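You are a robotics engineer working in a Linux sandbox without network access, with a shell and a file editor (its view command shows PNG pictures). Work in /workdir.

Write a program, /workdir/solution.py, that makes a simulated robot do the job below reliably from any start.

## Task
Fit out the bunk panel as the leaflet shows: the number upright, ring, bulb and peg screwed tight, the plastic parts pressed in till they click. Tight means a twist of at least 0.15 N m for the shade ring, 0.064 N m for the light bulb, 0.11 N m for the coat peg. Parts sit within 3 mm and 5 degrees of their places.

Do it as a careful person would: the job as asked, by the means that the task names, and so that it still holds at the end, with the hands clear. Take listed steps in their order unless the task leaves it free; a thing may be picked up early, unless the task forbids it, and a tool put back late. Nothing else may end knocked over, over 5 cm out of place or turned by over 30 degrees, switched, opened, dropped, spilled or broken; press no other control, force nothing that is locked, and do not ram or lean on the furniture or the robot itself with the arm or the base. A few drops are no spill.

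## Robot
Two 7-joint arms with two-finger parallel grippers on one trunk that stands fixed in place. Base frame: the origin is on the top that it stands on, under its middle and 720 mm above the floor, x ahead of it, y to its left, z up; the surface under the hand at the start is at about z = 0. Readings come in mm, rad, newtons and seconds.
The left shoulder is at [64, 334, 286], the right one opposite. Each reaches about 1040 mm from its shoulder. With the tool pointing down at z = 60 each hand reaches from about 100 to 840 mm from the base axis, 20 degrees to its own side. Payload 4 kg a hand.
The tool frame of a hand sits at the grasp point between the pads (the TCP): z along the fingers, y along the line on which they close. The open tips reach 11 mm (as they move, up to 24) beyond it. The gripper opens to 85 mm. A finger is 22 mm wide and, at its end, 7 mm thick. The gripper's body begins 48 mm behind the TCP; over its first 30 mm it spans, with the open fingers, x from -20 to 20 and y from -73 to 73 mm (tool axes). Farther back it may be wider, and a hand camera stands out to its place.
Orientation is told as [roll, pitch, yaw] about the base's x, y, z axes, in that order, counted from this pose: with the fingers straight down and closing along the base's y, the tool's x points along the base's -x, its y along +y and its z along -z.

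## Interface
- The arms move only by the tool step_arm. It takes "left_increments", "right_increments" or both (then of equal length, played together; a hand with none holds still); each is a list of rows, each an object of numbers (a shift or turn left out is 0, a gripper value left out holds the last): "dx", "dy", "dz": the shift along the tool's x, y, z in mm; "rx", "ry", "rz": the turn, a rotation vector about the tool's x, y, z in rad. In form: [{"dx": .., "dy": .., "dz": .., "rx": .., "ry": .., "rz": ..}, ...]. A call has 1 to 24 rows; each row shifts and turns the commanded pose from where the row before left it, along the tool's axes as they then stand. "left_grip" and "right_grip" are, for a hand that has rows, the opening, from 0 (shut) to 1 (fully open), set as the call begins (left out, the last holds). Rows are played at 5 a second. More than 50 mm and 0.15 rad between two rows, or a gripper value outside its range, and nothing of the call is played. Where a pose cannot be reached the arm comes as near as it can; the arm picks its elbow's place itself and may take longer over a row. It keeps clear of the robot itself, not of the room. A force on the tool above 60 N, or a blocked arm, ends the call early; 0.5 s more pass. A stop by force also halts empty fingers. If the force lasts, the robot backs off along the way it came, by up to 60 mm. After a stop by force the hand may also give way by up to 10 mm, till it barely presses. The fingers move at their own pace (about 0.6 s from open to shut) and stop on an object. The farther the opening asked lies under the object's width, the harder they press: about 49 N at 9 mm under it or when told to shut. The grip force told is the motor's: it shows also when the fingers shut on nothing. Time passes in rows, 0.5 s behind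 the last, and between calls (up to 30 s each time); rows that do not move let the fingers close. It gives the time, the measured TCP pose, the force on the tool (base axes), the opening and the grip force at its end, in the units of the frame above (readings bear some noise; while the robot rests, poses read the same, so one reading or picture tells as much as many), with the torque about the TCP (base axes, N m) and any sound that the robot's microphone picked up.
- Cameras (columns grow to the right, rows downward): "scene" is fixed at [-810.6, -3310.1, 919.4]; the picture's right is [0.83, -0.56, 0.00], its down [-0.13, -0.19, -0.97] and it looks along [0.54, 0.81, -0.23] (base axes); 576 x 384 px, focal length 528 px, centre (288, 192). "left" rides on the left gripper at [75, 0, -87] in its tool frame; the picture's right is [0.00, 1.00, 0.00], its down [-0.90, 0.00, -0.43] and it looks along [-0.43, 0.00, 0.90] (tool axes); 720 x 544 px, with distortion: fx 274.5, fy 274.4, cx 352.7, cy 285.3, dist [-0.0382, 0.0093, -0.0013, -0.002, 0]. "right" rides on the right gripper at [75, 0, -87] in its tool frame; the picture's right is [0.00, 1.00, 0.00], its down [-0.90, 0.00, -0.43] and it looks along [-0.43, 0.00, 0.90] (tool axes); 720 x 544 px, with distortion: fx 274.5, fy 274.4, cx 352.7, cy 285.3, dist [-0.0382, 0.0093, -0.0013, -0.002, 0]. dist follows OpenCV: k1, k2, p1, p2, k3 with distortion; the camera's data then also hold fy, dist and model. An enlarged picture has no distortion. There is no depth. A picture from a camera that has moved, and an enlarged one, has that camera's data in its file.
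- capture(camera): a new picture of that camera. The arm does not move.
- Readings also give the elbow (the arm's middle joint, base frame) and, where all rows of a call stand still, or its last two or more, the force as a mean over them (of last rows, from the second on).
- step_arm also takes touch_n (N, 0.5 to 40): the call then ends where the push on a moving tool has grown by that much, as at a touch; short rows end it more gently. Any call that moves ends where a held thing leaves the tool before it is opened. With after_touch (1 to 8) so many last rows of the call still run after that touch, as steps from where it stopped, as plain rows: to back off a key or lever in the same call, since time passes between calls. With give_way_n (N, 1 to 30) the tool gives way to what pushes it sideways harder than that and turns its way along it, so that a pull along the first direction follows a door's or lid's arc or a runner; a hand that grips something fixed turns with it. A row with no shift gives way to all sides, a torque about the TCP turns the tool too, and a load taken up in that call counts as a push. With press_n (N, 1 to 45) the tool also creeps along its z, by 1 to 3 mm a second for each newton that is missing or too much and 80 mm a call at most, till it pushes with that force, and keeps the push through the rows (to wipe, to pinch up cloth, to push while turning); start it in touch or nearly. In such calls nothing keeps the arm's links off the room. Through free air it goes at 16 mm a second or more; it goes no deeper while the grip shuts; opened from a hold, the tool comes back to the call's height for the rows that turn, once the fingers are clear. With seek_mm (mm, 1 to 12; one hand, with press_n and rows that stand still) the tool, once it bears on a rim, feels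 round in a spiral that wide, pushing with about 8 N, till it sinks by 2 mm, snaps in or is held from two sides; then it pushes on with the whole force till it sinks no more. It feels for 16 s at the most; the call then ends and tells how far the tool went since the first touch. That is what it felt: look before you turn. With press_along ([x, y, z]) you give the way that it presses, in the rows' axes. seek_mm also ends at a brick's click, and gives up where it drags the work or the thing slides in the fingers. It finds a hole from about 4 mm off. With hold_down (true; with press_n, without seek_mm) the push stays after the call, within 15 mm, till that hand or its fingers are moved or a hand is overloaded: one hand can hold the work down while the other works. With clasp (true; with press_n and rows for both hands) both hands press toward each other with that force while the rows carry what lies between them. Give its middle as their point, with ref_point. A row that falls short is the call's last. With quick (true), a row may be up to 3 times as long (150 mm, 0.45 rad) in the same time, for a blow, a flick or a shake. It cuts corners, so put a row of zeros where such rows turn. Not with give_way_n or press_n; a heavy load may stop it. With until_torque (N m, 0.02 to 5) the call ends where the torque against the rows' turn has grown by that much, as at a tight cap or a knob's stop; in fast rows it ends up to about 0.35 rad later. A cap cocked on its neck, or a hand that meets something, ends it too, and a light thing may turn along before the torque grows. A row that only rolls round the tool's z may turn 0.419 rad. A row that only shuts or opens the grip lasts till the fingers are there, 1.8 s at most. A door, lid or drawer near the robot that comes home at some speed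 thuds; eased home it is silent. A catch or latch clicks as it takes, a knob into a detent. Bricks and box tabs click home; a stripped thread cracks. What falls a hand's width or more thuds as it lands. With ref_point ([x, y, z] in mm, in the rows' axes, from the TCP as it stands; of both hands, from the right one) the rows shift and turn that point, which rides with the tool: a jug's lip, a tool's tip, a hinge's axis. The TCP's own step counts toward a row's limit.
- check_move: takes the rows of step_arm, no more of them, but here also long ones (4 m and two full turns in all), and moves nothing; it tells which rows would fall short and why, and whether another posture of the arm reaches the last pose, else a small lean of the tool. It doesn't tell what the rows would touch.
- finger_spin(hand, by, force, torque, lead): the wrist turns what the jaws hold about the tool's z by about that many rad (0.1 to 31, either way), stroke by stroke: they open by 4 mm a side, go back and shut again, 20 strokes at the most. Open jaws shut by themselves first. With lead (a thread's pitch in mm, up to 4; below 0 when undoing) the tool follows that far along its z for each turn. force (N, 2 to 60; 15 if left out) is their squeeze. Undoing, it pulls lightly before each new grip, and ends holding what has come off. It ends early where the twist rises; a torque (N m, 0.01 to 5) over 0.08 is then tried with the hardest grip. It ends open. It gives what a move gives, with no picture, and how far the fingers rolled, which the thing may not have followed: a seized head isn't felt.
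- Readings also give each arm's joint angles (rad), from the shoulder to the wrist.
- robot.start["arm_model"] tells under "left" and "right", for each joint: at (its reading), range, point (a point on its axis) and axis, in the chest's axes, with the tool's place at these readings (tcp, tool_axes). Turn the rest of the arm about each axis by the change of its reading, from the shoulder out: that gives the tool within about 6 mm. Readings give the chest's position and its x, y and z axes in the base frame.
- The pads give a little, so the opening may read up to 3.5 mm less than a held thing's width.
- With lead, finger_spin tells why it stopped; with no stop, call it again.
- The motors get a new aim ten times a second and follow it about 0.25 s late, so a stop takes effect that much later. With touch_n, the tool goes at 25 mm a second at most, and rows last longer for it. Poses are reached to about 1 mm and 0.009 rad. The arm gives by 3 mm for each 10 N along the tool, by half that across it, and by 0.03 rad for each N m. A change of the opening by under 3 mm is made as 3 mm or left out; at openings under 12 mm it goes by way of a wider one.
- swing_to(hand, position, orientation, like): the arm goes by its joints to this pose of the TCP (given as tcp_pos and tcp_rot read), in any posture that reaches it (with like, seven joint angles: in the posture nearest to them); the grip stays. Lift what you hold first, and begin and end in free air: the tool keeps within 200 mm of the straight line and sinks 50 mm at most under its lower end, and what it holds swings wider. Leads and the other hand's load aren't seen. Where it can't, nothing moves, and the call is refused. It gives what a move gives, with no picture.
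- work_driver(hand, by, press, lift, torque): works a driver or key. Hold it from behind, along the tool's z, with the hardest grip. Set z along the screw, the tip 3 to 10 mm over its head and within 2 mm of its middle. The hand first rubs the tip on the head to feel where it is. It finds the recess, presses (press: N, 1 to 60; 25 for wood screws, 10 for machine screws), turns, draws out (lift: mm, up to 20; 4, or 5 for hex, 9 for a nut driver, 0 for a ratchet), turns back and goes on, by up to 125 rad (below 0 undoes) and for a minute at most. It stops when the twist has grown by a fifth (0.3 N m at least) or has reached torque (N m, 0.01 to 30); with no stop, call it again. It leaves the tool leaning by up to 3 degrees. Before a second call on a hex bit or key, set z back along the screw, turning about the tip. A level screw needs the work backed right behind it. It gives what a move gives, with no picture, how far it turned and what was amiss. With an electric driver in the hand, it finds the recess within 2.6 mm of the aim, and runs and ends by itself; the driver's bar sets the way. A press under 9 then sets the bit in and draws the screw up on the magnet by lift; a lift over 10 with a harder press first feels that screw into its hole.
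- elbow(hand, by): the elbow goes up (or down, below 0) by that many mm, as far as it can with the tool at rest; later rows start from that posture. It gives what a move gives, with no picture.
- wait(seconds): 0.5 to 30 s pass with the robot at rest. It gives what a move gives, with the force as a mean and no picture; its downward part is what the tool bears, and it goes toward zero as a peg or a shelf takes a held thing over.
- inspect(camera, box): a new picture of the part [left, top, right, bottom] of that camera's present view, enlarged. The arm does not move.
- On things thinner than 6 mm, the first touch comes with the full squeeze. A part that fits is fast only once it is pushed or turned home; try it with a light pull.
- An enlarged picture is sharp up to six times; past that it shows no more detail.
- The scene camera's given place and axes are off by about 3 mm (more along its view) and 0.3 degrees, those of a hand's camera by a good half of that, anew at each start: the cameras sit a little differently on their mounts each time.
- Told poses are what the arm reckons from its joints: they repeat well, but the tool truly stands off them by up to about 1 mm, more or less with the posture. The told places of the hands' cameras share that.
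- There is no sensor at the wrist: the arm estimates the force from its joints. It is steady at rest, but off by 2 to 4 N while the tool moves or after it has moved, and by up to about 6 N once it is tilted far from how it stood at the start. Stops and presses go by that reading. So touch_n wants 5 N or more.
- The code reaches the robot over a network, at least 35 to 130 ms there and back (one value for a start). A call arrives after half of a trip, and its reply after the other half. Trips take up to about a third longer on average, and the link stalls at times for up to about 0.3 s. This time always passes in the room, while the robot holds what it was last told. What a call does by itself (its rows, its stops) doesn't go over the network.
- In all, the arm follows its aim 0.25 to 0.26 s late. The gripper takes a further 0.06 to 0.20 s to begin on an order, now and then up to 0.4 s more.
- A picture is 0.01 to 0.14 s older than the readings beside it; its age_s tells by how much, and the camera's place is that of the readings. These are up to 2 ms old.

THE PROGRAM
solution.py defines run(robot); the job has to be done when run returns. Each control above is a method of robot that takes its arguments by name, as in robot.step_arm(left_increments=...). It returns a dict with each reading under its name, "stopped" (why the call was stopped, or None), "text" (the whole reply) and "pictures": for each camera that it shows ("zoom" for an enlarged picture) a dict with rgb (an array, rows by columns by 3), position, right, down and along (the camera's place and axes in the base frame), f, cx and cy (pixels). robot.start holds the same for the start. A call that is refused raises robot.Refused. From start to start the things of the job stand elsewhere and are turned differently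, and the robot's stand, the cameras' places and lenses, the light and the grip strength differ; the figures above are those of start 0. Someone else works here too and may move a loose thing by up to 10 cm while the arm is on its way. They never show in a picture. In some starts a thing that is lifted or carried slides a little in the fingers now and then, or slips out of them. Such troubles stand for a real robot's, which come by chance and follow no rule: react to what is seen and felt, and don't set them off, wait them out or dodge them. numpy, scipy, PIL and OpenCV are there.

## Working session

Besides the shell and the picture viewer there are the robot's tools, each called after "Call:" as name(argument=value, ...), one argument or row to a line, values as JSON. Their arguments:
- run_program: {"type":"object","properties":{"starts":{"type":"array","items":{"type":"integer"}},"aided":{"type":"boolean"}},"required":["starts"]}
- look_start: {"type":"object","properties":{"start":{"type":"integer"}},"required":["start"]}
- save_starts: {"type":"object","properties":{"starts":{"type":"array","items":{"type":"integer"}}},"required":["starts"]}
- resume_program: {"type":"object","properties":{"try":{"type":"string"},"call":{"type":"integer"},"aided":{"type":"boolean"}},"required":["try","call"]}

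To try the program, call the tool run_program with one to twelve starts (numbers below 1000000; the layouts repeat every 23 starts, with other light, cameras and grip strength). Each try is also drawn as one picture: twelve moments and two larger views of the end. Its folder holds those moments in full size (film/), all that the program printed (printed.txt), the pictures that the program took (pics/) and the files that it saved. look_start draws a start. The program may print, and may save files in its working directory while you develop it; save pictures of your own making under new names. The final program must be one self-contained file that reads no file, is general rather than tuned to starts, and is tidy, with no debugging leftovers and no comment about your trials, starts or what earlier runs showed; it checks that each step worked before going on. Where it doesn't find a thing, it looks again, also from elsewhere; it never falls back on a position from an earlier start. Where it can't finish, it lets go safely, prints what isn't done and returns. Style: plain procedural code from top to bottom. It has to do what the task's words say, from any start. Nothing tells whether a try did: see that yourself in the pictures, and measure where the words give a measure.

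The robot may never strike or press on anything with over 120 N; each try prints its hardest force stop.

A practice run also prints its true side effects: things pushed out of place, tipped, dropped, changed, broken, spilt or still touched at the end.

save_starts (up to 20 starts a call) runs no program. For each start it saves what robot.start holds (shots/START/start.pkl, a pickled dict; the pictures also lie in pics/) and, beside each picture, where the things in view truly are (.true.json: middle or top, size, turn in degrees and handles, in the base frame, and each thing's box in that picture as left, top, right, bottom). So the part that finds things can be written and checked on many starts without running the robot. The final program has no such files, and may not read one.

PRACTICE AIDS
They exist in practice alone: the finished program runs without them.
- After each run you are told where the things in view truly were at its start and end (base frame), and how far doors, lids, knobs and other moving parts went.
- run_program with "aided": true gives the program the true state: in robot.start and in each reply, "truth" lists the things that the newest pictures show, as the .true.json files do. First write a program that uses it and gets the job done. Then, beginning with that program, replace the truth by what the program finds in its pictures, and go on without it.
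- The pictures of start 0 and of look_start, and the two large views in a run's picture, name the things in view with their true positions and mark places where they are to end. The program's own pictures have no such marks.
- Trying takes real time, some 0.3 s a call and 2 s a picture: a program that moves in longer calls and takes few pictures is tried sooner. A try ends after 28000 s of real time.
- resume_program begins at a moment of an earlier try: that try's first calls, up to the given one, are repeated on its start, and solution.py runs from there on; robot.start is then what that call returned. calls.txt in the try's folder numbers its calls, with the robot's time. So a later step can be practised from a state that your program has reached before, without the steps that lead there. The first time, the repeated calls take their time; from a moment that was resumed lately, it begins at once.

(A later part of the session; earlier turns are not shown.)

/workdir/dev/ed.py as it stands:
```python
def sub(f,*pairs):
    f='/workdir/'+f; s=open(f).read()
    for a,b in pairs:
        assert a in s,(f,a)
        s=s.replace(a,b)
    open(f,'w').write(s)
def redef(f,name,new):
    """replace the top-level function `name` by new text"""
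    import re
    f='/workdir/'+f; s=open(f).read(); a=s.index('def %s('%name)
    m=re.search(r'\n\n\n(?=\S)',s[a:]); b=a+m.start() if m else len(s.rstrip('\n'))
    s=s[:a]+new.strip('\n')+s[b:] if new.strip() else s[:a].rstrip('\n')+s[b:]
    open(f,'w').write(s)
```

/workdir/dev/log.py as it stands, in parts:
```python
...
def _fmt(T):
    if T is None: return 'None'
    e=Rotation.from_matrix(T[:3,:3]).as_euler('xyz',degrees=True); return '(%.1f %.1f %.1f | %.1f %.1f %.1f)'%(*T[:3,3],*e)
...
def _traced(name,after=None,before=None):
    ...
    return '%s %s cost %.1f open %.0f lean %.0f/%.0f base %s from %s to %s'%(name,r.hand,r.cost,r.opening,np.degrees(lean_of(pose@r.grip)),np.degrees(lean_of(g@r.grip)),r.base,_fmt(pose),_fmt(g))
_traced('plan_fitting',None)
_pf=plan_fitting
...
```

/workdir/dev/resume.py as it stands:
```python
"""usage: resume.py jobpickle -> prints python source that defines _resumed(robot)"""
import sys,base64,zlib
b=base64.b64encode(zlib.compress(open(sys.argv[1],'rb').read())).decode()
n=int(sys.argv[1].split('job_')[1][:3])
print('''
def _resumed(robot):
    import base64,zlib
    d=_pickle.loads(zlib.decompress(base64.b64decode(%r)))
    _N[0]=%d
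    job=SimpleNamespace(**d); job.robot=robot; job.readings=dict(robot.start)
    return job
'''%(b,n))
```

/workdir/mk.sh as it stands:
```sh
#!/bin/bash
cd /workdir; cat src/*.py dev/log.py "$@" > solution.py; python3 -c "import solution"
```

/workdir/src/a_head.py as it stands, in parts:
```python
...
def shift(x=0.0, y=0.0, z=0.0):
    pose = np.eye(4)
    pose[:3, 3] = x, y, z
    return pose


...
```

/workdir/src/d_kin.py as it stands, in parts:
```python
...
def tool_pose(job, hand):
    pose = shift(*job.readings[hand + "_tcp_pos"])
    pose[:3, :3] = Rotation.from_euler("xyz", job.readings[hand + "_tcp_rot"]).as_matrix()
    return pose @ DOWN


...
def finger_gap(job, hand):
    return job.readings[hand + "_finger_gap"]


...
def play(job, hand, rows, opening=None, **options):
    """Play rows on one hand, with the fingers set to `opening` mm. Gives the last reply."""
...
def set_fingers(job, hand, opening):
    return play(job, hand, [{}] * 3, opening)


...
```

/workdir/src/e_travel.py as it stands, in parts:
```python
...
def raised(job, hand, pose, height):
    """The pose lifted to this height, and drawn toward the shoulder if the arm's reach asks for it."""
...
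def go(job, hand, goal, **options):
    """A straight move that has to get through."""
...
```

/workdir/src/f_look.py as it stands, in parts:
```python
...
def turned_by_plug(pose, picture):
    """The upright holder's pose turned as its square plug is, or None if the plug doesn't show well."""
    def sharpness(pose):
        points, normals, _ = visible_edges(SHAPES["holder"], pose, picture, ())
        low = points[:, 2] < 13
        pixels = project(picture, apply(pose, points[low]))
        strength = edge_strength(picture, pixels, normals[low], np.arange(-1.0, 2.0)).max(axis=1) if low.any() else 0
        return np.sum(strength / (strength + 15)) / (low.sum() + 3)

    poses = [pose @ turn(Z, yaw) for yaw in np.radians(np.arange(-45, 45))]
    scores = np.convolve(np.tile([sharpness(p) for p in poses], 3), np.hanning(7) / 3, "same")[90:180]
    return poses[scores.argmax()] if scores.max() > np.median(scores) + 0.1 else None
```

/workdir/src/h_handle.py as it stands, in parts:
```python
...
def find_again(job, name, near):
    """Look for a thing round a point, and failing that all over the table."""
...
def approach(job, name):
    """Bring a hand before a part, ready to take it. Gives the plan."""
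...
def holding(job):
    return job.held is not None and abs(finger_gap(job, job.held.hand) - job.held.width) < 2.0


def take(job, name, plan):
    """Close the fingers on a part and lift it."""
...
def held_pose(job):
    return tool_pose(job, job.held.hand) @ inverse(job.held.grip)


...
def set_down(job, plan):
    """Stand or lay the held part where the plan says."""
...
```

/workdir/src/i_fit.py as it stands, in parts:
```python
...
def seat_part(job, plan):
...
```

```bash
cd /workdir; python3 - <<'EOF'
exec(open('/workdir/dev/ed.py').read())
sub('src/f_look.py',('np.median(scores) + 0.1 ','np.median(scores) + 0.12 '))
redef('src/i_fit.py','fit','''
def recover(job, name):
    """After a trouble, leave the hand empty and clear."""
    held = job.held
    if held is None:
        return
    hand = held.hand
    if holding(job):
        go(job, hand, shift(z=40) @ tool_pose(job, hand), pace=8)
        set_down(job, SimpleNamespace(base=None, seat=held.origin))
    else:
        near, job.held = held_pose(job)[:3, 3], None
        go(job, hand, raised(job, hand, tool_pose(job, hand), 150))
        find_again(job, name, near)


def fit(job, name):
    troubles = 0
    while name not in job.fitted and troubles < 2:
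        try:
            plan = approach(job, name)
            take(job, name, plan)
            if plan.base == "panel":
                seat_part(job, plan)
            else:
                set_down(job, plan)
        except Trouble as trouble:
            print(trouble)
            troubles += 1
            recover(job, name)
''')
sub('dev/log.py',("_traced('plan_fitting',None)","for _f in ('take','line_up','set_down','seat_part','recover','travel'): _traced(_f,None)\n_traced('look_from_aside',lambda job,r,b,name:'%s %s %s'%(name,name in job.read,_fmt(job.places[name])))"))
EOF
./mk.sh; cat > dev/lg.sh <<'EOF'
#!/bin/bash
# lg.sh run [from-part] [to-part]: condensed log
grep -v '^\[[0-9 ]*\]     \.' /workdir/runs/$1/log.txt | grep -v '^   [a-z]' | sed -n "/===== ${2:-holder}/,/===== ${3:-zzz}/p" | sed "s/step_arm //; s/'//g; s/ cpu 0\.[0-9]//; s/stopped in row \([0-9]*\) ([a-z]* hand):/@\1/; s/-0\.0/0/g; s/\b0\.0\b/0/g; s/, give_way_n: 3//; s/  */ /g" | cut -c1-${W:-230}
EOF
chmod +x dev/lg.sh
```

```text
(no output)
```

Call:
run_program(
  starts=[13,3],
)

```text
start 13: the program ran to its end; ended at 290 s after 139 calls; force stops 0; side effects: bunk shade is still touched; picture: runs/013_start13/film.png
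truly, at the start (base frame, mm): bunk panel middle [317.0, -202.0, 18.0], turned -91.0 degrees; lamp shade middle [225.0, -422.0, 7.0], turned -150.0 degrees; shelf bracket middle [210.0, 189.0, 40.0], turned -121.0 degrees; shelf bracket middle [170.0, 120.0, 40.0], turned -121.0 degrees; lamp holder middle [406.0, -501.0, 24.0], turned 44.0 degrees; shade ring middle [341.0, 300.0, 11.0], turned 80.0 degrees; light bulb middle [394.0, -412.0, 42.0], turned -104.0 degrees; module frame middle [104.0, -447.0, 9.0], turned -164.0 degrees; touch switch module middle [489.0, -562.0, 12.0], turned 5.0 degrees; slim port module middle [22.0, -533.0, 12.0], turned 156.0 degrees; cover plate middle [399.0, -689.0, 6.0], turned -171.0 degrees; bed number tile middle [212.0, -677.0, 12.0], turned 176.0 degrees; coat peg middle [412.0, 190.0, 14.0], turned -38.0 degrees; leaflet middle [559.0, -171.0, 133.0], turned -97.0 degrees; bulb stand middle [394.0, -412.0, 11.0], turned -104.0 degrees
truly, at the end (base frame, mm): bunk panel middle [317.0, -202.0, 18.0], turned -91.0 degrees; lamp shade middle [289.0, -474.0, 18.0], turned 146.0 degrees; shelf bracket middle [210.0, 189.0, 40.0], turned -121.0 degrees; shelf bracket middle [170.0, 120.0, 40.0], turned -121.0 degrees; lamp holder middle [295.0, -469.0, 35.0], turned -40.0 degrees; shade ring middle [341.0, 300.0, 11.0], turned 80.0 degrees; light bulb middle [394.0, -412.0, 42.0], turned -104.0 degrees; module frame middle [104.0, -447.0, 9.0], turned -164.0 degrees; touch switch module middle [489.0, -562.0, 12.0], turned 5.0 degrees; slim port module middle [22.0, -533.0, 12.0], turned 156.0 degrees; cover plate middle [399.0, -689.0, 6.0], turned -171.0 degrees; bed number tile middle [212.0, -677.0, 12.0], turned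 176.0 degrees; coat peg middle [412.0, 190.0, 14.0], turned -38.0 degrees; bulb stand middle [394.0, -412.0, 11.0], turned -104.0 degrees; leaflet middle [559.0, -171.0, 133.0], turned -97.0 degrees
the right arm was stopped (stopped in row 6 (right hand): the held thing left the tool; the commanded pose is now the measured one)
no way to take the holder
the right arm was stopped (stopped in row 3 (right hand): the held thing left the tool; the commanded pose is now the measured one)
the shade was not seen in the fingers
<run_path>.Trouble: the right arm does not reach

start 3: the program ran to its end; ended at 609 s after 191 calls; force stops 0; side effects: bunk orange is still touched; picture: runs/013_start3/film.png
truly, at the start (base frame, mm): bunk panel middle [295.0, 200.0, 18.0], turned -90.0 degrees; lamp shade middle [406.0, -305.0, 7.0], turned -67.0 degrees; shelf bracket middle [194.0, 495.0, 40.0], turned -80.0 degrees; phone ledge middle [281.0, 521.0, 38.0], turned -80.0 degrees; lamp holder middle [501.0, -215.0, 24.0], turned 163.0 degrees; shade ring middle [517.0, 590.0, 11.0], turned -102.0 degrees; module frame middle [164.0, -27.0, 9.0], turned 59.0 degrees; touch switch module middle [256.0, 7.0, 12.0], turned 55.0 degrees; wide port module middle [561.0, -89.0, 12.0], turned -28.0 degrees; slim port module middle [303.0, -112.0, 12.0], turned -34.0 degrees; cover plate middle [97.0, -172.0, 6.0], turned 46.0 degrees; bed number tile middle [323.0, -195.0, 12.0], turned 21.0 degrees; coat peg middle [462.0, 461.0, 14.0], turned 164.0 degrees; bulb stand middle [375.0, -7.0, 11.0], turned -90.0 degrees; leaflet middle [571.0, 187.0, 133.0], turned -94.0 degrees; slotted block middle [232.0, 512.0, 9.0], turned -80.0 degrees
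truly, at the end (base frame, mm): bunk panel middle [295.0, 200.0, 18.0], turned -91.0 degrees; shelf bracket middle [194.0, 495.0, 40.0], turned -80.0 degrees; phone ledge middle [281.0, 521.0, 38.0], turned -80.0 degrees; shade ring middle [343.0, 297.0, 45.0], turned -132.0 degrees; light bulb middle [343.0, 297.0, 76.0], turned -75.0 degrees; touch switch module middle [257.0, 7.0, 114.0], turned -150.0 degrees; wide port module middle [561.0, -89.0, 12.0], turned -28.0 degrees; slim port module middle [303.0, -112.0, 12.0], turned -34.0 degrees; cover plate middle [97.0, -172.0, 6.0], turned 46.0 degrees; bed number tile middle [323.0, -195.0, 12.0], turned 21.0 degrees; coat peg middle [462.0, 461.0, 14.0], turned 164.0 degrees; bulb stand middle [374.0, -6.0, 11.0], turned -90.0 degrees; leaflet middle [571.0, 187.0, 133.0], turned -94.0 degrees
Refused: it found no way there; nothing moved
```

```bash
cd /workdir; W=420 dev/lg.sh 013_start3 | grep -v "^ *File\|^ *[~^]\|grip: 0.[0-9]*} .*gap [0-9.]* 0" | cut -c1-330
```

```text
[39 96] ===== holder
[42 131] seen_again holder True agree 0.80 (500.9 -214.7 -1.6 | 0 0 -14.4) -> (500.2 -214.9 -0.1 | 0.1 0 -16.6)
[42 131] look_from_aside holder True (500.2 -214.9 -0.1 | 0.1 0 -16.6)
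[46 139] seen_again holder True agree 0.77 (500.2 -214.9 -0.1 | 0.1 0 -16.6) -> (501.0 -214.8 0.2 | 0.1 -0.1 -16.7)
[46 139] approach holder right cost 2.7 open 44 lean 0/0 base panel from (501.0 -214.8 0.2 | 0.1 0 -16.6) to (340.9 298.9 10.0 | 0 0 0) cpu 1.2
[48 143] r 12 {touch_n: 9} -> [500.5, -215.4, 50.2] F [-0.3, 0.7, -0.2] M [-0.11, 0.02, 0.19] gap 44.8 0 
[49 145] r 3 {right_grip: 0.165} -> [500.7, -215.4, 50.6] F [-0.1, 0.6, 0.2] M [-0.12, 0.03, 0.19] gap 25.6 51.8 
[54 155] measure_held holder agree 0.79 change in tool (-0.1 -0.1 0.8 | -0.2 0.5 0)
[54 155] measure_base panel agree 0.97 change (0 -0.5 -0.5 | 0 0 0)
[56 159] r 13 {touch_n: 8} -> [341.2, 298.4, 61.7] F [-2.2, -3.1, 4.0] M [0.13, -0.1, 0.1] gap 25.6 51.8 part(-98.0 46.3 10.9 | 0 0 89.9) 
[57 161] r 6 {press_n: 15} -> [341.1, 298.2, 61.5] F [-2.7, -4.0, 14.5] M [0.07, 05, 0.16] gap 25.6 52.4 part(-98.1 46.4 10.7 | 0.3 -0.2 89.9) 
[58 164] r 10 {press_n: 45} -> [340.8, 297.7, 59.7] F [-0.7, -1.5, -0.5] M [0.19, 0.08, 0.05] gap 25.6 52.0 part(-98.4 46.6 9.0 | 1.2 -0.8 90.4) @10 the arm was blocked {heard: snap, stops so far: 1}
[59 166] r 8 {press_n: 3} -> [340.8, 297.7, 59.7] F [-1.3, -2.8, 3.6] M [0.12, 0.1, 0.06] gap 25.6 51.5 part(-98.4 46.6 9.0 | 1.2 -0.8 90.4) {stops so far: 1}
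[61 169] r 5 {} -> [340.3, 297.0, 122.6] F [-1.3, 0.9, -0.7] M [-0.14, 04, 05] gap 34.4 0.1 {stops so far: 1}
[62 170] r 1 {} -> [340.4, 297.0, 123.5] F [-0.4, 0.7, 0.2] M [0.04, 0.02, 09] gap 34.4 0 {stops so far: 1}
[63 171] r 1 {right_grip: 0} -> [340.8, 297.5, 107.2] F [-1.0, -0.3, -0.5] M [0, 01, 0.01] gap 0 38.4 {stops so far: 1}
[64 173] r 3 {right_grip: 0} -> [340.9, 297.5, 107.5] F [-1.0, -0.3, -0.5] M [0.01, 02, 0.01] gap 0 39.0 {stops so far: 1}
[65 175] r 10 {touch_n: 8} -> [340.4, 298.9, 82.0] F [-0.9, -2.8, 5.7] M [0.15, 03, 0.02] gap 0 41.8 {stops so far: 1}
[66 178] r 10 {press_n: 45} -> [340.4, 299.0, 81.9] F [-0.5, -1.8, -0.1] M [0.28, 0, 02] gap 0 39.0 @10 the arm was blocked {stops so far: 2}
[67 180] r 8 {press_n: 3} -> [340.4, 299.1, 81.9] F [-0.9, -2.7, 2.8] M [0.23, 0.02, 02] gap 0 38.6 {stops so far: 2}
[68 182] r 4 {} -> [340.7, 298.9, 130.2] F [0.2, -0.6, -0.1] M [0.19, 0.11, 0.01] gap 0 38.4 {stops so far: 2}
[68 182] ===== shade
[69 184] r 5 {} -> [320.1, 252.6, 279.8] F [1.7, -1.7, -0.5] M [0.19, 0.45, 0.1] gap 0 38.7 {stops so far: 2}
[70 188] swing_to r 0 {} -> [405.7, -306.0, 280.4] F [-0.7, 0.7, 0.2] M [0, 0.01, 01] gap 0 38.5 {stops so far: 2}
[71 189] r 6 {} -> [407.6, -305.8, 87.4] F [-1.6, 1.1, 1.0] M [-0.12, -0.15, 0.09] gap 0 38.7 {stops so far: 2}
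[72 189] seen_again shade True agree 0.90 (406.3 -305.8 -0.4 | 0 0.1 -11.0) -> (406.1 -304.9 0.4 | 0.1 -0.1 -14.9)
[72 189] approach shade right cost 3.1 open 76 lean 0/0 base panel from (406.1 -304.9 0.4 | 0.1 -0.1 -14.9) to (340.5 298.9 31.5 | 0 0 45.0)
[73 190] r 1 {right_grip: 0.899} -> [405.9, -305.4, 84.3] F [-1.1, 0.2, 0] M [0.15, 04, 01] gap 77.6 1.4 {stops so far: 2}
[74 194] r 13 {touch_n: 9} -> [405.7, -305.1, 24.8] F [-0.2, -0.3, 0.5] M [0.12, 0.15, 0.09] gap 77.2 0.1 {stops so far: 2}
[75 195] r 3 {right_grip: 0.546} -> [405.7, -305.0, 25.0] F [-0.3, -0.2, 0.8] M [0.11, 0.14, 0.09] gap 58.0 49.4 {stops so far: 2}
[76 197] r 5 {} -> [406.5, -305.0, 59.2] F [-1.4, 0.5, -0.7] M [0.06, 04, -0.18] gap 58.0 49.0 part(505.8 112.1 35.1 | 0 0.2 74.7) {stops so far: 2}
[77 199] r 7 {} -> [405.9, -304.7, 279.7] F [-0.6, -1.6, 0] M [0.33, 04, -0.16] gap 58.0 49.4 part(505.5 111.3 255.6 | 0 0.3 74.7) {stops so far: 2}
[78 203] swing_to r 0 {} -> [319.9, 253.5, 279.4] F [-0.9, -1.7, -1.8] M [0.49, 06, 04] gap 58.0 49.7 part(-52.9 25.3 255.3 | 0.2 0.2 135.2) {stops so far: 2}
[79 206] r 6 {} -> [341.7, 298.1, 91.3] F [-1.0, -0.1, -0.5] M [0.15, -0.22, -0.13] gap 58.0 49.4 part(-97.6 47.4 67.2 | -0.1 -0.2 134.6) {stops so far: 2}
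[80 206] measure_held shade agree 0.78 change in tool (0.3 -0.5 -0.1 | -0.1 0.5 -1.1)
[80 206] measure_base panel agree 0.91 change (2.5 -0.1 0.1 | 0 0 -0.1)
[81 206] r 1 {} -> [340.5, 295.3, 90.6] F [-1.0, -0.9, -0.8] M [0.25, 03, 0.02] gap 58.0 49.6 part(-97.7 45.8 66.5 | 0 -0.2 135.2) {stops so far: 2}
[82 211] r 18 {touch_n: 8} -> [340.3, 296.1, 59.8] F [-0.3, 2.2, 0.9] M [09, 04, 0.13] gap 58.0 48.5 part(-98.4 45.6 35.7 | -0.2 -0.2 135.2) @18 touch {stops so far: 2}
[84 215] r 5 {} -> [340.7, 295.4, 124.1] F [-0.7, 0.3, -0.6] M [0.14, -0.15, -0.16] gap 67.6 0 {stops so far: 2}
[84 215] ===== ring
[85 217] r 5 {} -> [319.2, 248.9, 279.8] F [-1.0, -0.4, -0.1] M [0.2, 01, 04] gap 67.6 0.2 {stops so far: 2}
[86 220] swing_to r 0 {} -> [556.3, -235.8, 336.1] F [-0.3, 1.1, 2.1] M [08, 0.12, 04] gap 67.6 0.1 {stops so far: 2}
[87 223] swing_to r 0 {} -> [300.0, -564.7, 329.7] F [-0.4, 0.2, 0.4] M [0.1, 0.02, 0.01] gap 67.6 0.1 {stops so far: 2}
[88 224] r 1 {} -> [300.0, -564.9, 329.7] F [-0.7, -0.4, 0.4] M [0.13, 01, 0.01] gap 67.6 0 {stops so far: 2}
[89 227] l 10 {} -> [517.5, 590.5, 100.9] F [-1.0, 0.3, 0] M [02, 09, 04] gap 85.2 0.1 {stops so far: 2}
[90 227] seen_again ring True agree 0.88 (517.1 591.3 -0.1 | 0 0 7.6) -> (516.9 590.7 1.2 | 0 0 7.2)
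[90 227] approach ring left cost 4.6 open 55 lean 0/0 base panel from (516.9 590.7 1.2 | 0 0 7.2) to (340.5 296.3 33.6 | 0 0 -15.0)
[92 231] l 13 {touch_n: 9} -> [516.7, 591.6, 37.2] F [-0.3, -0.2, -0.1] M [0.02, -0.1, 0.04] gap 54.4 0 {stops so far: 2}
[93 233] l 3 {left_grip: 0.289} -> [516.7, 591.5, 37.3] F [-0.4, -0.2, 0.1] M [0.03, -0.1, 0.05] gap 35.2 51.4 {stops so far: 2}
[94 234] l 5 {} -> [516.8, 590.2, 73.2] F [-1.3, 1.2, -0.6] M [-0.25, -0.12, -0.15] gap 35.2 51.1 part(-391.5 222.1 37.6 | 0.5 0.3 97.3) {stops so far: 2}
[95 236] l 5 {} -> [516.2, 590.7, 220.8] F [-1.3, -1.2, -0.1] M [0.18, 08, 03] gap 35.2 50.4 part(-392.0 221.5 185.2 | 0.5 0.3 97.3) {stops so far: 2}
[96 239] swing_to l 0 {} -> [340.9, 296.5, 219.8] F [-1.0, -0.5, -1.4] M [0.22, -0.15, 0] gap 35.2 51.0 part(-97.3 46.3 184.1 | -0.1 0.1 75.1) {stops so far: 2}
[97 240] l 4 {} -> [340.1, 298.5, 101.2] F [-2.0, -0.4, -0.3] M [0.18, -0.31, 0.2] gap 35.2 50.8 part(-99.5 45.6 65.5 | 0.2 0 74.9) {stops so far: 2}
[98 240] measure_held ring agree 0.93 change in tool (0 -0.8 -0.2 | 0.1 0.3 0)
[98 240] measure_base panel agree 0.92 change (-1.7 1.1 0.8 | 0.1 0 0.1)
[99 241] l 1 {} -> [342.0, 297.6, 103.3] F [-1.8, 0, -0.1] M [0.09, -0.28, 0.1] gap 35.2 50.9 part(-97.4 46.5 67.0 | 0 0 74.9) {stops so far: 2}
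[100 245] l 18 {touch_n: 8} -> [341.7, 298.1, 76.8] F [-2.3, 0.3, 1.1] M [03, -0.35, 0.12] gap 35.2 50.9 part(-97.9 46.1 40.5 | 0 0 74.9) @17 touch {stops so far: 2}
[101 247] l 6 {press_n: 6} -> [341.7, 298.1, 76.8] F [-3.2, 0.5, 6.1] M [03, -0.33, 0.12] gap 35.2 51.5 part(-97.9 46.1 40.5 | 0 0 74.9) {stops so far: 2}
[102 313] finger_spin l 0 {by: 20.0, force: 20.0, torque: 0.2, lead: 3.0} -> [342.9, 298.6, 72.6] F [-1.2, -1.8, 0.5] M [0.23, -0.22, 0.01] gap 52.0 0.1 part(-97.9 47.2 36.3 | 1.0 0.4 -164.8) {stops so far: 2, fingers rolled: 16.755, strokes: 6}
[102 313] TEXT stops so far: 2 | fingers rolled: 16.755 | strokes: 6
[103 338] finger_spin l 0 {by: 20.0, force: 20.0, torque: 0.2, lead: 3.0} -> [343.4, 297.1, 72.9] F [-1.4, -0.6, -0.8] M [0.15, -0.15, 0.09] gap 52.4 0.1 part(-96.7 48.3 36.6 | 0.8 -0.5 -50.6) the twist at the wrist rose to the torque asked for {stops so far: 2, fingers rolled: 2.077, strokes: 3}
[103 338] TEXT stops so far: 2 | fingers rolled: 2.077 | strokes: 3 | stopped: the twist at the wrist rose to the torque asked for
[105 342] l 5 {} -> [344.1, 297.6, 137.9] F [-1.8, 0.3, -0.8] M [0.04, -0.33, -0.11] gap 44.4 0.1 {stops so far: 2}
[105 342] ===== bulb
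[105 342] plan_staging bulb right cost 3.8 open 63 lean 11/60 base stand from (148.7 112.9 5.4 | 0 71.1 159.8) to (375.1 -6.3 4.1 | 0 -0.1 120.1) cpu 1.2
[106 350] swing_to l 0 {} -> [299.5, 565.1, 330.0] F [-2.4, -0.2, -1.4] M [0.16, -0.31, -0.13] gap 44.4 0 {stops so far: 2}
[107 351] l 1 {} -> [300.9, 565.2, 330.1] F [-2.4, -0.6, -1.7] M [0.16, -0.31, -0.15] gap 44.4 0 {stops so far: 2}
[108 355] swing_to r 0 {} -> [451.6, -188.1, 223.2] F [0.2, 0.1, 0.5] M [0.09, 06, 0.03] gap 67.6 0 {stops so far: 2}
[109 359] swing_to r 0 {} -> [88.2, 135.3, 94.2] F [0.7, 0, 0.5] M [0.17, 0.15, 0.04] gap 67.6 0.1 {stops so far: 2}
[110 360] r 1 {} -> [88.1, 135.0, 95.3] F [0, -0.1, -0.1] M [0.24, 0.04, 09] gap 67.6 0 {stops so far: 2}
[111 360] seen_again bulb True agree 0.86 (148.7 112.9 5.4 | 0 71.1 159.8) -> (148.1 112.9 5.8 | 0 71.0 159.7)
[111 360] approach bulb right cost 3.8 open 63 lean 11/60 base stand from (148.1 112.9 5.8 | 0 71.0 159.7) to (375.1 -6.3 4.1 | 0 -0.1 120.1) cpu 1.5
[113 364] r 12 {touch_n: 9} -> [99.1, 130.7, 31.1] F [0.4, -0.7, 1.2] M [0.06, 0.16, 0.13] gap 63.6 0 {stops so far: 2}
[114 366] r 3 {right_grip: 0.459} -> [99.1, 130.6, 31.2] F [0.4, -0.7, 1.4] M [0.07, 0.16, 0.13] gap 44.0 20.4 {stops so far: 2}
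[115 368] r 5 {} -> [99.8, 131.9, 66.4] F [-0.2, -2.3, -2.4] M [0.36, -0.12, 02] gap 44.0 20.4 part(85.8 -146.7 40.7 | 0 70.9 -110.4) {stops so far: 2}
[116 369] r 3 {} -> [100.1, 130.9, 169.9] F [0.6, 0.4, -1.0] M [0.02, 0.11, 07] gap 44.0 19.9 part(86.9 -146.5 143.9 | -0.2 70.5 -110.7) {stops so far: 2}
[117 372] swing_to r 0 {} -> [204.9, 30.7, 128.5] F [-1.0, -1.9, -1.2] M [0.18, 0.01, -0.18] gap 44.0 19.6 part(198.4 -75.5 80.2 | 23.3 34.0 -109.4) {stops so far: 2}
[118 375] swing_to r 0 {} -> [378.5, -12.7, 170.0] F [-1.9, 2.0, -1.1] M [-0.13, 0.38, -0.19] gap 44.0 20.6 part(206.3 79.6 111.9 | 0.1 -0.4 -150.0) {stops so far: 2}
[119 376] r 3 {} -> [378.5, -13.0, 89.5] F [-0.4, 0.1, -0.4] M [0.18, 0.38, 03] gap 44.0 20.5 part(206.8 79.7 31.4 | 0.1 -0.1 -149.9) {stops so far: 2}
[120 376] measure_held bulb agree 0.74 change in tool (0.1 0.3 1.0 | 0.1 0.8 -0.2)
[120 376] measure_base stand agree 0.87 change (-0.6 1.2 -0.5 | 0 0 0.1)
[121 377] r 1 {} -> [378.8, -12.5, 89.4] F [-1.1, 0.1, 0.5] M [0.05, 0.37, -0.3] gap 44.0 20.5 part(205.2 78.9 30.8 | 0.1 0.1 -149.8) {stops so far: 2}
[122 380] r 12 {touch_n: 6} -> [378.8, -12.7, 61.5] F [-2.4, 0.4, 3.7] M [0, 0.3, 04] gap 44.0 20.0 part(205.4 78.8 2.9 | 0.1 0.1 -149.8) {stops so far: 2}
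[124 383] r 5 {} -> [407.6, -61.6, 92.8] F [-2.4, 2.9, -0.3] M [-0.19, 0.35, -0.14] gap 62.8 0 {stops so far: 2}
[125 385] r 3 {} -> [407.3, -61.9, 170.2] F [-2.1, 0.4, 0.5] M [03, 0.35, -0.35] gap 62.8 0.2 {stops so far: 2}
[126 387] swing_to r 0 {} -> [349.5, -54.9, 137.0] F [-1.6, 0.6, -0.7] M [0.27, 01, 0.04] gap 62.8 0.1 {stops so far: 2}
[127 389] swing_to r 0 {} -> [374.4, -4.4, 170.2] F [-0.8, 0.3, -0.6] M [0.04, -0.11, 0.01] gap 62.8 0 {stops so far: 2}
[128 390] r 2 {} -> [374.7, -6.1, 123.3] F [0.6, -0.8, 0.1] M [0.16, 0.14, 0.2] gap 62.8 0.1 {stops so far: 2}
[129 390] seen_again bulb True agree 0.96 (374.5 -5.1 3.6 | 0 0 120.2) -> (374.1 -4.7 5.1 | 0 0 120.2)
[129 390] approach bulb right cost 2.8 open 63 lean 0/0 base panel from (374.1 -4.7 5.1 | 0 0 120.2) to (341.4 298.1 40.3 | 0 0.1 135.0)
[131 394] r 13 {touch_n: 9} -> [373.1, -4.4, 60.4] F [0.4, -0.3, 0] M [0.17, 0.15, 0.23] gap 62.8 0.1 {stops so far: 2}
[132 396] r 3 {right_grip: 0.459} -> [373.2, -4.3, 60.5] F [0.5, -0.3, 0.5] M [0.16, 0.15, 0.19] gap 44.4 21.4 {stops so far: 2}
[133 398] r 5 {} -> [374.2, -4.8, 95.6] F [-1.1, 1.0, -1.1] M [05, 02, -0.26] gap 44.4 21.2 part(205.3 79.6 39.6 | -0.1 -0.1 -149.9) {stops so far: 2}
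[134 399] r 3 {} -> [374.5, -4.5, 170.4] F [-1.2, 0.2, -0.4] M [0.08, 0.02, -0.14] gap 44.4 21.2 part(205.2 79.6 114.4 | 0.3 -0.1 -149.9) {stops so far: 2}
[135 403] swing_to r 0 {} -> [340.3, 298.6, 169.9] F [-2.2, -0.8, 1.3] M [0.2, -0.43, -0.13] gap 44.4 20.9 part(-98.3 45.8 114.2 | 0.1 -0.2 -134.9) {stops so far: 2}
[136 404] r 2 {} -> [340.5, 298.1, 121.7] F [-1.3, -1.1, 0.7] M [0.16, 04, 0.07] gap 44.4 21.0 part(-97.5 46.6 66.0 | -0.1 0.5 -135.4) {stops so far: 2}
[137 404] measure_held bulb agree 0.83 change in tool (-1.1 -0.3 0.9 | -1.5 -0.6 0)
[137 404] measure_base panel agree 0.91 change (1.2 -0.4 -0.6 | 0 0 -0.9)
[138 405] r 1 {} -> [343.3, 295.8, 122.9] F [-0.2, -2.3, 0.7] M [0.36, 0.14, 0.06] gap 44.4 21.2 part(-98.0 45.7 66.9 | 0.1 -0.4 -135.0) {stops so far: 2}
[139 408] r 14 {touch_n: 8} -> [343.6, 296.6, 102.4] F [-1.2, -1.4, 1.9] M [0.15, 08, 0.05] gap 44.0 21.3 part(-98.6 46.4 46.4 | 0 0.1 -135.0) @14 touch {stops so far: 2}
[140 410] r 6 {press_n: 6} -> [343.6, 296.7, 102.4] F [-1.7, -3.1, 5.7] M [0.08, 05, 0.05] gap 44.0 20.5 part(-98.7 46.4 46.4 | 0 0.1 -135.0) {stops so far: 2}
[141 478] finger_spin r 0 {by: 20.0, force: 20.0, torque: 0.085, lead: 2.5} -> [342.5, 297.7, 100.0] F [-0.5, 0.9, 1.3] M [07, 0.21, 0.02] gap 64.0 0 part(-101.9 44.7 44.0 | 1.3 3.1 65.3) {stops so far: 2, fingers rolled: 15.359, strokes: 6}
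[141 478] TEXT stops so far: 2 | fingers rolled: 15.359 | strokes: 6
[142 515] finger_spin r 0 {by: 20.0, force: 20.0, torque: 0.085, lead: 2.5} -> [342.9, 298.0, 99.7] F [-1.3, 0.3, -0.9] M [0.08, -0.3, 05] gap 64.0 0.1 part(-100.1 46.3 43.7 | -0.6 0.5 -128.4) the twist at the wrist rose to the torque asked for {stops so far: 2, fingers rolled: 3.159, strokes: 4}
[142 515] TEXT stops so far: 2 | fingers rolled: 3.159 | strokes: 4 | stopped: the twist at the wrist rose to the torque asked for
[144 518] r 5 {} -> [343.3, 296.7, 164.8] F [-0.8, 1.8, 0.5] M [-0.31, 0.09, -0.15] gap 53.2 0.1 {stops so far: 2}
[144 518] ===== frame
[145 520] r 4 {} -> [322.7, 249.9, 279.4] F [-0.7, 1.3, 0.3] M [-0.19, 0.08, 06] gap 53.2 0.1 {stops so far: 2}
[146 523] swing_to r 0 {} -> [555.1, -234.2, 332.7] F [0.4, 0.2, -1.5] M [06, 0.34, 04] gap 53.2 0 {stops so far: 2}
[147 526] swing_to r 0 {} -> [299.3, -565.3, 329.9] F [0.3, -0.3, 0.4] M [0.19, 0.2, 08] gap 53.2 0 {stops so far: 2}
[148 527] r 1 {} -> [300.5, -564.2, 329.9] F [-0.3, -0.8, 1.2] M [0.1, 0.02, 03] gap 53.2 0 {stops so far: 2}
[149 530] swing_to l 0 {} -> [421.5, 235.6, 209.6] F [-1.8, 0.2, 0.9] M [0.08, -0.19, 0] gap 44.4 0.1 {stops so far: 2}
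[150 534] swing_to l 0 {} -> [163.7, -26.4, 96.2] F [-0.7, -0.5, 0.5] M [0.4, -0.14, 0] gap 44.4 0.1 {stops so far: 2}
[151 534] l 1 {} -> [164.2, -26.6, 96.6] F [-0.6, -0.5, 0.5] M [0.4, -0.14, 0] gap 44.4 0 {stops so far: 2}
[152 534] seen_again frame True agree 0.84 (164.6 -26.4 -0.4 | -0.1 -0.1 58.7) -> (164.4 -27.5 0.4 | -0.1 0 59.0)
[152 534] approach frame left cost 5.0 open 72 lean 0/0 base panel from (164.4 -27.5 0.4 | -0.1 0 59.0) to (342.0 126.1 10.0 | -0.1 0.1 89.1)
[154 540] l 13 {touch_n: 9} -> [164.6, -27.8, 31.6] F [-1.0, -0.6, 0.1] M [0.18, 07, 0.14] gap 72.4 0 {stops so far: 2}
[155 541] l 3 {left_grip: 0.494} -> [164.6, -27.8, 31.9] F [-1.0, -0.2, 1.1] M [0.14, 09, 0.12] gap 54.0 52.4 {stops so far: 2}
[156 543] l 5 {} -> [164.2, -28.8, 67.5] F [-2.4, 0.7, -0.7] M [-0.12, -0.23, -0.13] gap 54.0 51.7 part(229.3 -127.5 36.2 | 0 -0.1 150.3) {stops so far: 2}
[157 544] l 1 {} -> [164.0, -27.8, 100.0] F [-1.6, 0, -0.3] M [03, -0.26, 0] gap 54.0 52.0 part(228.3 -127.7 68.7 | 0 -0.1 150.4) {stops so far: 2}
[158 546] swing_to l 0 {} -> [342.5, 126.0, 99.9] F [-2.2, 0.1, 0.3] M [0.05, -0.38, 0.04] gap 54.0 51.9 part(72.0 48.3 68.5 | 0 0 -180.0) {stops so far: 2}
[159 547] l 2 {} -> [342.1, 126.1, 62.9] F [-2.3, 0.6, -0.6] M [0, -0.37, 0.11] gap 54.0 51.7 part(71.9 47.8 31.5 | 0 0 -180.0) {stops so far: 2}
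[160 547] measure_held frame agree 0.88 change in tool (0.2 -0.2 -0.4 | -0.2 0.2 -0.1)
[160 547] measure_base panel agree 0.91 change (-0.8 0.9 0.4 | 0 0 0.1)
[161 548] l 1 {} -> [342.6, 126.8, 64.3] F [-1.8, 0.8, -0.5] M [06, -0.34, 0.04] gap 54.0 51.8 part(72.2 47.4 32.9 | 0.2 0.2 -180.0) {stops so far: 2}
[162 551] l 10 {touch_n: 8} -> [343.2, 126.7, 45.7] F [-2.7, 0.8, 0.5] M [-0.11, -0.31, 0.11] gap 54.0 51.7 part(72.3 48.0 14.3 | 0.2 0.2 -180.0) {stops so far: 2}
[164 554] l 5 {} -> [343.6, 126.5, 111.1] F [-1.3, -1.5, -0.7] M [0.32, -0.11, -0.13] gap 63.6 0 {stops so far: 2}
[167 559] l 10 {touch_n: 8} -> [343.0, 127.0, 51.2] F [-1.9, -0.6, 1.5] M [0.16, -0.17, 0.06] gap 40.4 0.2 @10 touch {stops so far: 2}
[168 562] l 10 {press_n: 45} -> [345.0, 126.8, 48.0] F [-1.2, 0, 45.1] M [0.24, 0.23, 02] gap 43.2 13.2 {heard: snap, stops so far: 2}
[169 563] l 8 {press_n: 3} -> [345.5, 126.9, 51.4] F [-1.7, -0.6, -0.3] M [0.07, -0.23, 0.03] gap 40.0 0 @4 the held thing left the tool {stops so far: 2}
[170 564] l 4 {} -> [342.9, 127.5, 100.4] F [-1.7, 0.3, -1.3] M [0.14, -0.25, -0.19] gap 40.0 0.1 {stops so far: 2}
[170 564] ===== orange module
[171 570] swing_to l 0 {} -> [300.1, 565.0, 330.3] F [-0.7, -1.1, 0.7] M [0.26, -0.25, -0.13] gap 40.0 0 {stops so far: 2}
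[172 571] l 1 {} -> [300.6, 564.5, 329.7] F [-0.7, -0.8, 0.3] M [0.18, -0.15, 07] gap 40.0 0 {stops so far: 2}
[173 574] swing_to r 0 {} -> [437.6, -278.8, 216.7] F [-0.1, -0.9, 0.8] M [0.16, -0.14, -0.11] gap 53.2 0 {stops so far: 2}
[174 577] swing_to r 0 {} -> [256.1, 8.2, 105.4] F [-0.8, -0.5, -0.3] M [0.07, 05, 07] gap 53.2 0.2 {stops so far: 2}
[175 578] r 1 {} -> [256.9, 9.3, 105.5] F [-0.2, -0.5, -0.7] M [0.13, 0.07, -0.11] gap 53.2 0.1 {stops so far: 2}
[176 578] seen_again orange module True agree 0.94 (256.9 8.6 -2.0 | 0.2 0 -102.5) -> (259.4 22.1 12.4 | 121.7 90.0 18.1)
[177 584] swing_to r 0 {} -> [272.4, -21.3, 143.0] F [-0.7, 1.3, 0.9] M [-0.3, 0.3, -0.13] gap 53.2 0 {stops so far: 2}
[178 584] r 1 {} -> [273.8, -21.2, 143.0] F [-1.0, 0.6, 0.8] M [-0.14, 0.3, -0.29] gap 53.2 0 {stops so far: 2}
[179 584] seen_again orange module True agree 0.95 (259.4 22.1 12.4 | 121.7 90.0 18.1) -> (260.3 21.5 12.3 | -151.1 90.0 105.4)
[179 584] look_from_aside orange module True (260.3 21.5 12.3 | -151.1 90.0 105.4)
[179 584] plan_staging orange module left cost 5.2 open 50 lean 30/60 base None from (260.3 21.5 12.3 | -151.1 90.0 105.4) to (460.0 -120.0 0 | 0 0 0)
[180 591] swing_to r 0 {} -> [299.1, -565.3, 329.5] F [-1.1, 0.7, 1.0] M [01, 0.03, 0] gap 53.2 0 {stops so far: 2}
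[181 592] r 1 {} -> [300.9, -564.7, 330.3] F [-1.3, -0.2, 1.3] M [06, 02, 03] gap 53.2 0.1 {stops so far: 2}
[182 595] swing_to l 0 {} -> [438.6, 271.8, 239.1] F [-2.6, 2.0, 0.6] M [-0.18, -0.22, -0.19] gap 40.0 0.1 {stops so far: 2}
[183 599] swing_to l 0 {} -> [246.6, -33.5, 130.0] F [-2.0, 0.1, 0.2] M [0.11, 02, -0.19] gap 40.0 0 {stops so far: 2}
[184 600] l 2 {} -> [246.9, -33.4, 84.4] F [-1.6, 0.4, 0.9] M [04, 08, -0.13] gap 40.0 0 {stops so far: 2}
[185 600] seen_again orange module True agree 0.94 (260.3 21.5 12.3 | -151.1 90.0 105.4) -> (260.1 20.6 12.8 | 48.4 89.9 -55.1)
[185 600] approach orange module left cost 5.2 open 50 lean 30/60 base None from (260.1 20.6 12.8 | 48.4 89.9 -55.1) to (460.0 -120.0 0 | 0 0 0) cpu 2.6
[187 605] l 13 {touch_n: 9} -> [254.5, -3.4, 28.6] F [-1.1, -0.2, 1.7] M [03, 04, 0.04] gap 50.0 0.1 {stops so far: 2}
[188 607] l 3 {left_grip: 0.235} -> [254.5, -3.4, 28.5] F [-1.1, -0.4, 1.8] M [03, 04, 0.04] gap 32.0 51.6 {stops so far: 2}
[189 608] l 5 {} -> [254.6, -2.0, 63.3] F [-0.7, -0.3, -0.8] M [0.18, 06, -0.28] gap 32.0 51.6 part(178.0 -33.2 47.4 | 130.7 89.6 118.0) {stops so far: 2}
[190 609] l 2 {} -> [254.5, -2.8, 130.4] F [-2.4, -1.6, -0.6] M [0.28, -0.32, -0.18] gap 32.0 51.5 part(178.9 -33.3 114.5 | 130.7 89.6 118.0) {stops so far: 2}
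[191 609] REFUSED swing_to {} it found no way there; nothing moved
[191 609] Traceback (most recent call last):
 try: _run(robot)
 fit(job, name)
 note(=====,name); _save(job,name); return _fit(job,name)
 set_down(job, plan)
 try: r=f(job,*a,**k)
 goal = line_up(job, plan.base, [plan.seat], 28 if plan.base else 12)
 try: r=f(job,*a,**k)
 travel(job, held.hand, tool_for(seat))
 try: r=f(job,*a,**k)
 stopped = swing(job, hand, pose, stage)["stopped"]
 return call(job, "swing_to", hand=hand, position=goal[:3, 3].tolist(), orientation=angles.tolist(),
 like=joints.tolist())
 try: r=_call(job,control,**k)
 reply = getattr(job.robot, control)(**arguments)
 return self._answer()
Refused: it found no way there; nothing moved
```

```bash
cd /workdir
cat > dev/lg.py <<'EOF'
import sys,re
v='-v' in sys.argv; vv='-vv' in sys.argv; a=[x for x in sys.argv[1:] if not x.startswith('-')]
on=len(a)<2
for l in open('/workdir/runs/%s/log.txt'%a[0]):
    l=l.rstrip(); m=re.match(r'\[(\d+) (\d+)\] (.*)',l)
    n=int(m.group(1)) if m else None
    def hit(x): return (n is not None and n>=int(x)) if x.isdigit() else '===== '+x in l
    if len(a)>1 and not on and hit(a[1]): on=True
    elif len(a)>2 and on and hit(a[2]): break
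    if not on: continue
    if not m:
        if re.match(r'\S*(Error|Trouble|Refused)',l) or 'missing [' in l and 'missing []' not in l: print(l[-200:])
        elif l.startswith('  File') and v: print(l[20:])
        continue
    t=m.group(3); t=re.sub(r"'stops so far': \d+,? ?",'',t).replace('{}','').replace("'",'').replace('step_arm ','').replace(', give_way_n: 3','')
    t=re.sub(r'stopped in row (\d+) \(\w+ hand\):',r'@\1',t); t=re.sub(r' cpu [0-4]\.\d','',t); t=re.sub(r'-0\.0\b','0',t); t=re.sub(r'(?<=\d)\.0\b','',t)
    t=t.replace('the twist at the wrist rose to the torque asked for','TIGHT').replace('change in tool ','').replace('measure_','').replace('agree ','a')
    call='->' in t and ' F [' in t
    if 'TEXT' in t or ' picture ' in t: continue
    if call:
        key='@' in t or 'heard' in t or 'finger_spin' in t
        if not (vv or key or (v and ('press_n' in t or 'touch_n' in t))): continue
        if not vv: t=re.sub(r' M \[[^\]]*\]','',t)
        if 'part(' in t and not vv: t=re.sub(r'-> \[[^\]]*\]','',t)
    elif 'seen_again' in t and not (v or vv): t=re.sub(r'\([^)]*\) -> ','',t)
    print(m.group(1),m.group(2)+'s' if '=====' in t else '',re.sub(' +',' ',t).replace(', ',',')[:240])
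EOF
python3 dev/lg.py 013_start13 holder; ls runs/013_start13/film | head -20
```

```text
41 95s ===== holder
44  seen_again holder True a0.74 (405 -501 0.4 | -0.1 0 44.6)
44  look_from_aside holder False (405 -501 0.4 | -0.1 0 44.6)
46  seen_again holder True a0.70 (405.9 -501.1 0.6 | -0.1 -0.1 44.6)
46  look_from_aside holder False (405.9 -501.1 0.6 | -0.1 -0.1 44.6)
48  seen_again holder True a0.72 (405.5 -501.3 0.7 | -0.2 -0.1 44.5)
48  look_from_aside holder True (405.5 -501.3 0.7 | -0.2 -0.1 51.5)
52  seen_again holder True a0.92 (404.7 -499.1 0.1 | 0.1 0 93.3)
52  approach holder right cost 2.7 open 44 lean 0/0 base panel from (404.7 -499.1 0.1 | -0.2 -0.1 51.5) to (362.6 -104.7 10 | 0 0 89.3)
57   r 6 F [0.1,0.2,0.7] gap 13.9 0 part(295.6 93.4 228.7 | -0.7 0 142.2) @6 the held thing left the tool {heard: thud}
57  travel TROUBLE the right arm was stopped (@6 the held thing left the tool; the commanded pose is now the measured one)
57  line_up TROUBLE the right arm was stopped (@6 the held thing left the tool; the commanded pose is now the measured one)
57  seat_part TROUBLE the right arm was stopped (@6 the held thing left the tool; the commanded pose is now the measured one)
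78  find_again holder(225.2 -419.7 29.1 | 180 67 -23.5) cpu 6.8
78  plan_staging holder None
78  approach TROUBLE no way to take the holder
78 183s ===== shade
78  plan_staging shade right cost 4.2 open 76 lean 30/30 base None from (224.6 -421.2 -0.4 | 0.1 0.1 0.8) to (280 -480 0 | 0 0 -60)
80  seen_again shade True a0.92 (204.2 -413 0.7 | -0.2 0.1 -1.7)
80  plan_staging shade right cost 4.2 open 76 lean 30/30 base None from (204.2 -413 0.7 | -0.2 0.1 -1.7) to (280 -480 0 | 0 0 -60)
82  seen_again shade True a0.92 (203.9 -413.1 0.7 | -0.2 0.1 -3.3)
82  approach shade right cost 4.2 open 76 lean 30/30 base None from (203.9 -413.1 0.7 | -0.2 0.1 -3.3) to (280 -480 0 | 0 0 -60)
90  held shade a0.54 (-0.1 -0.3 0.3 | -0.1 0.2 0.1)
97  seen_again shade True a0.60 (279.7 -480.4 0 | 0 -0.1 -63.2)
97  approach shade right cost 3.2 open 76 lean 0/0 base panel from (279.7 -480.4 0 | 0 -0.1 -63.2) to (362.6 -104.7 32 | 0 0 -30.7)
102   r 3 F [-0.4,-0.1,0.1] gap 47.3 0 part(278.7 -32.1 105.4 | -0.3 -0.5 27.5) @3 the held thing left the tool
102  travel TROUBLE the right arm was stopped (@3 the held thing left the tool; the commanded pose is now the measured one)
102  line_up TROUBLE the right arm was stopped (@3 the held thing left the tool; the commanded pose is now the measured one)
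102  seat_part TROUBLE the right arm was stopped (@3 the held thing left the tool; the commanded pose is now the measured one)
125  find_again shade(288.8 -476.6 0.2 | 0 0 21.5)
127  seen_again shade True a0.58 (288.1 -474.6 -0.3 | -0.1 0 15.1)
127  approach shade right cost 3.1 open 76 lean 0/0 base panel from (288.1 -474.6 -0.3 | -0.1 0 15.1) to (362.6 -104.7 32 | 0 0 44.3)
135  held TROUBLE the shade was not seen in the fingers
135  line_up TROUBLE the shade was not seen in the fingers
135  seat_part TROUBLE the shade was not seen in the fingers
139  held shade a0.31 (-2.4 -0.8 0.4 | -0.8 -4.9 0)
139  travel TROUBLE the right arm does not reach
139  line_up TROUBLE the right arm does not reach
139  set_down TROUBLE the right arm does not reach
139  recover TROUBLE the right arm does not reach
139  Traceback (most recent call last):
<run_path>.Trouble: the shade was not seen in the fingers
<run_path>.Trouble: the right arm does not reach
00_0s.png
01_18s.png
02_39s.png
03_54s.png
04_72s.png
05_128s.png
06_145s.png
07_174s.png
08_204s.png
09_227s.png
10_269s.png
11_290s.png
```

View /workdir/runs/013_start13/film.png

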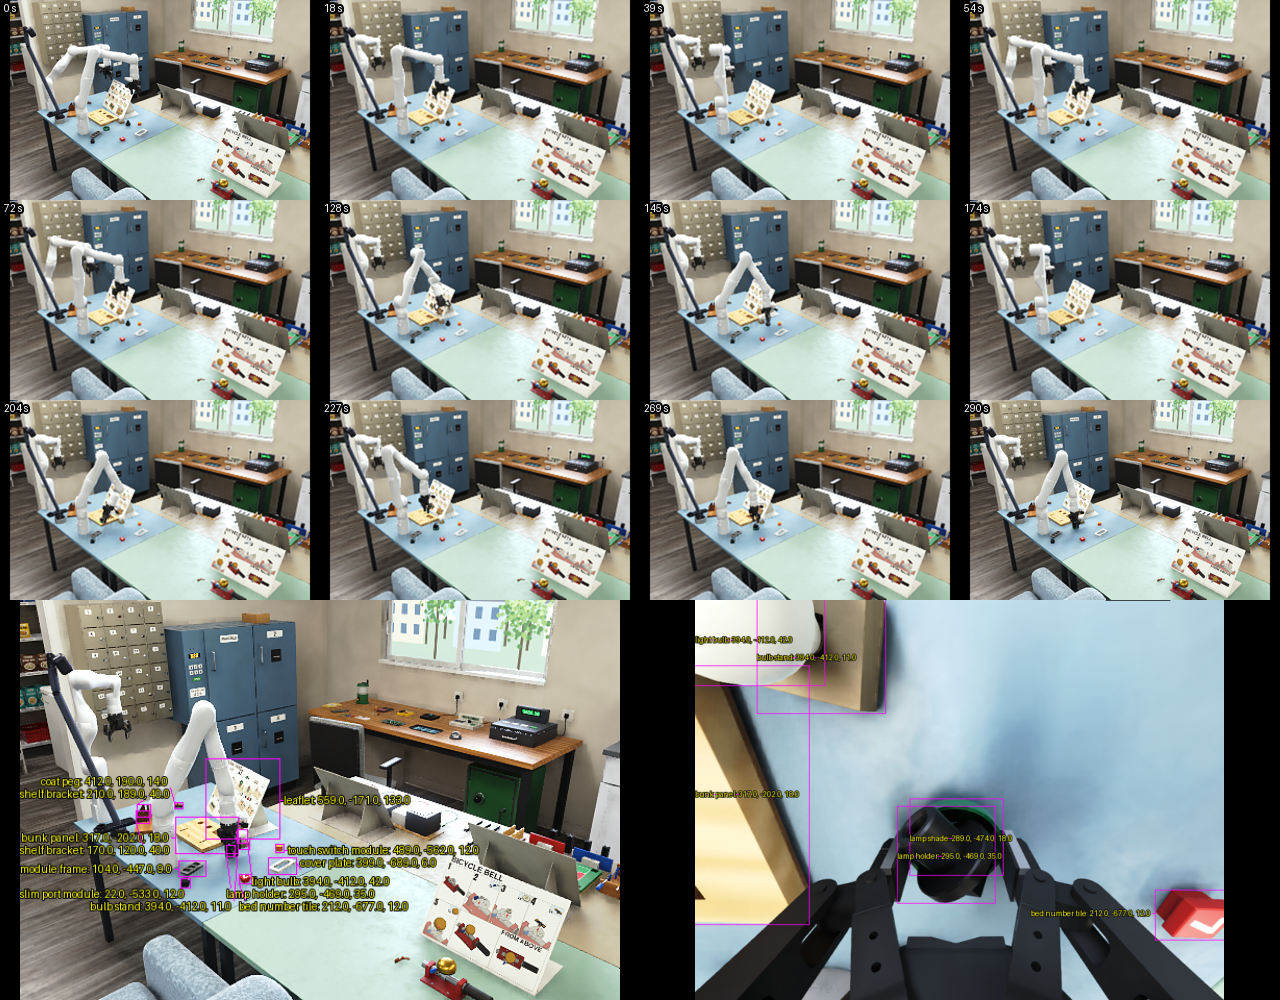

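```bash
cd /workdir; ls runs/013_start3/*.pkl | xargs -n1 basename | tr '\n' ' '; python3 dev/resume.py runs/013_start3/job_105_bulb.pkl > /tmp/r.py
cat > dev/e9.py <<'EOF'
def _yaw(job,hand,key):
    r=job.robot.capture(camera=hand); t=r['truth']; t=t['things'] if isinstance(t,dict) else t
    return [(x['centre'],x['yaw']) for x in t if key in x['name']]
def _curve(job,hand,key,width):
    print('start',_yaw(job,hand,key),job.readings[hand+'_joint angles'][6])
    r=play(job,hand,[{'rz':-0.4}]*2+[{}],width+12)
    for i in range(3): r=play(job,hand,[{'rz':0.03}]*2+[{}]*3); print('free',r[hand+'_torque'][2],end=' ')
    set_fingers(job,hand,0); print(_yaw(job,hand,key),finger_gap(job,hand))
    for i in range(14):
        r=play(job,hand,[{'rz':0.03}]*(2 if i<8 else 5)+[{}]*3)
        print('%.1f'%np.degrees(r[hand+'_tcp_rot'][2]),r[hand+'_torque'][2],[y for c,y in _yaw(job,hand,key)],r.get('heard') or '',r['stopped'] or '',end=' | ')
        if r.get('heard'): break
def _run(robot):
    job=_resumed(robot); _curve(job,'left','ring',37)
EOF
./mk.sh /tmp/r.py dev/e9.py
```

```text
job_039_holder.pkl job_068_shade.pkl job_084_ring.pkl job_105_bulb.pkl job_144_frame.pkl job_170_orange_module.pkl 
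```

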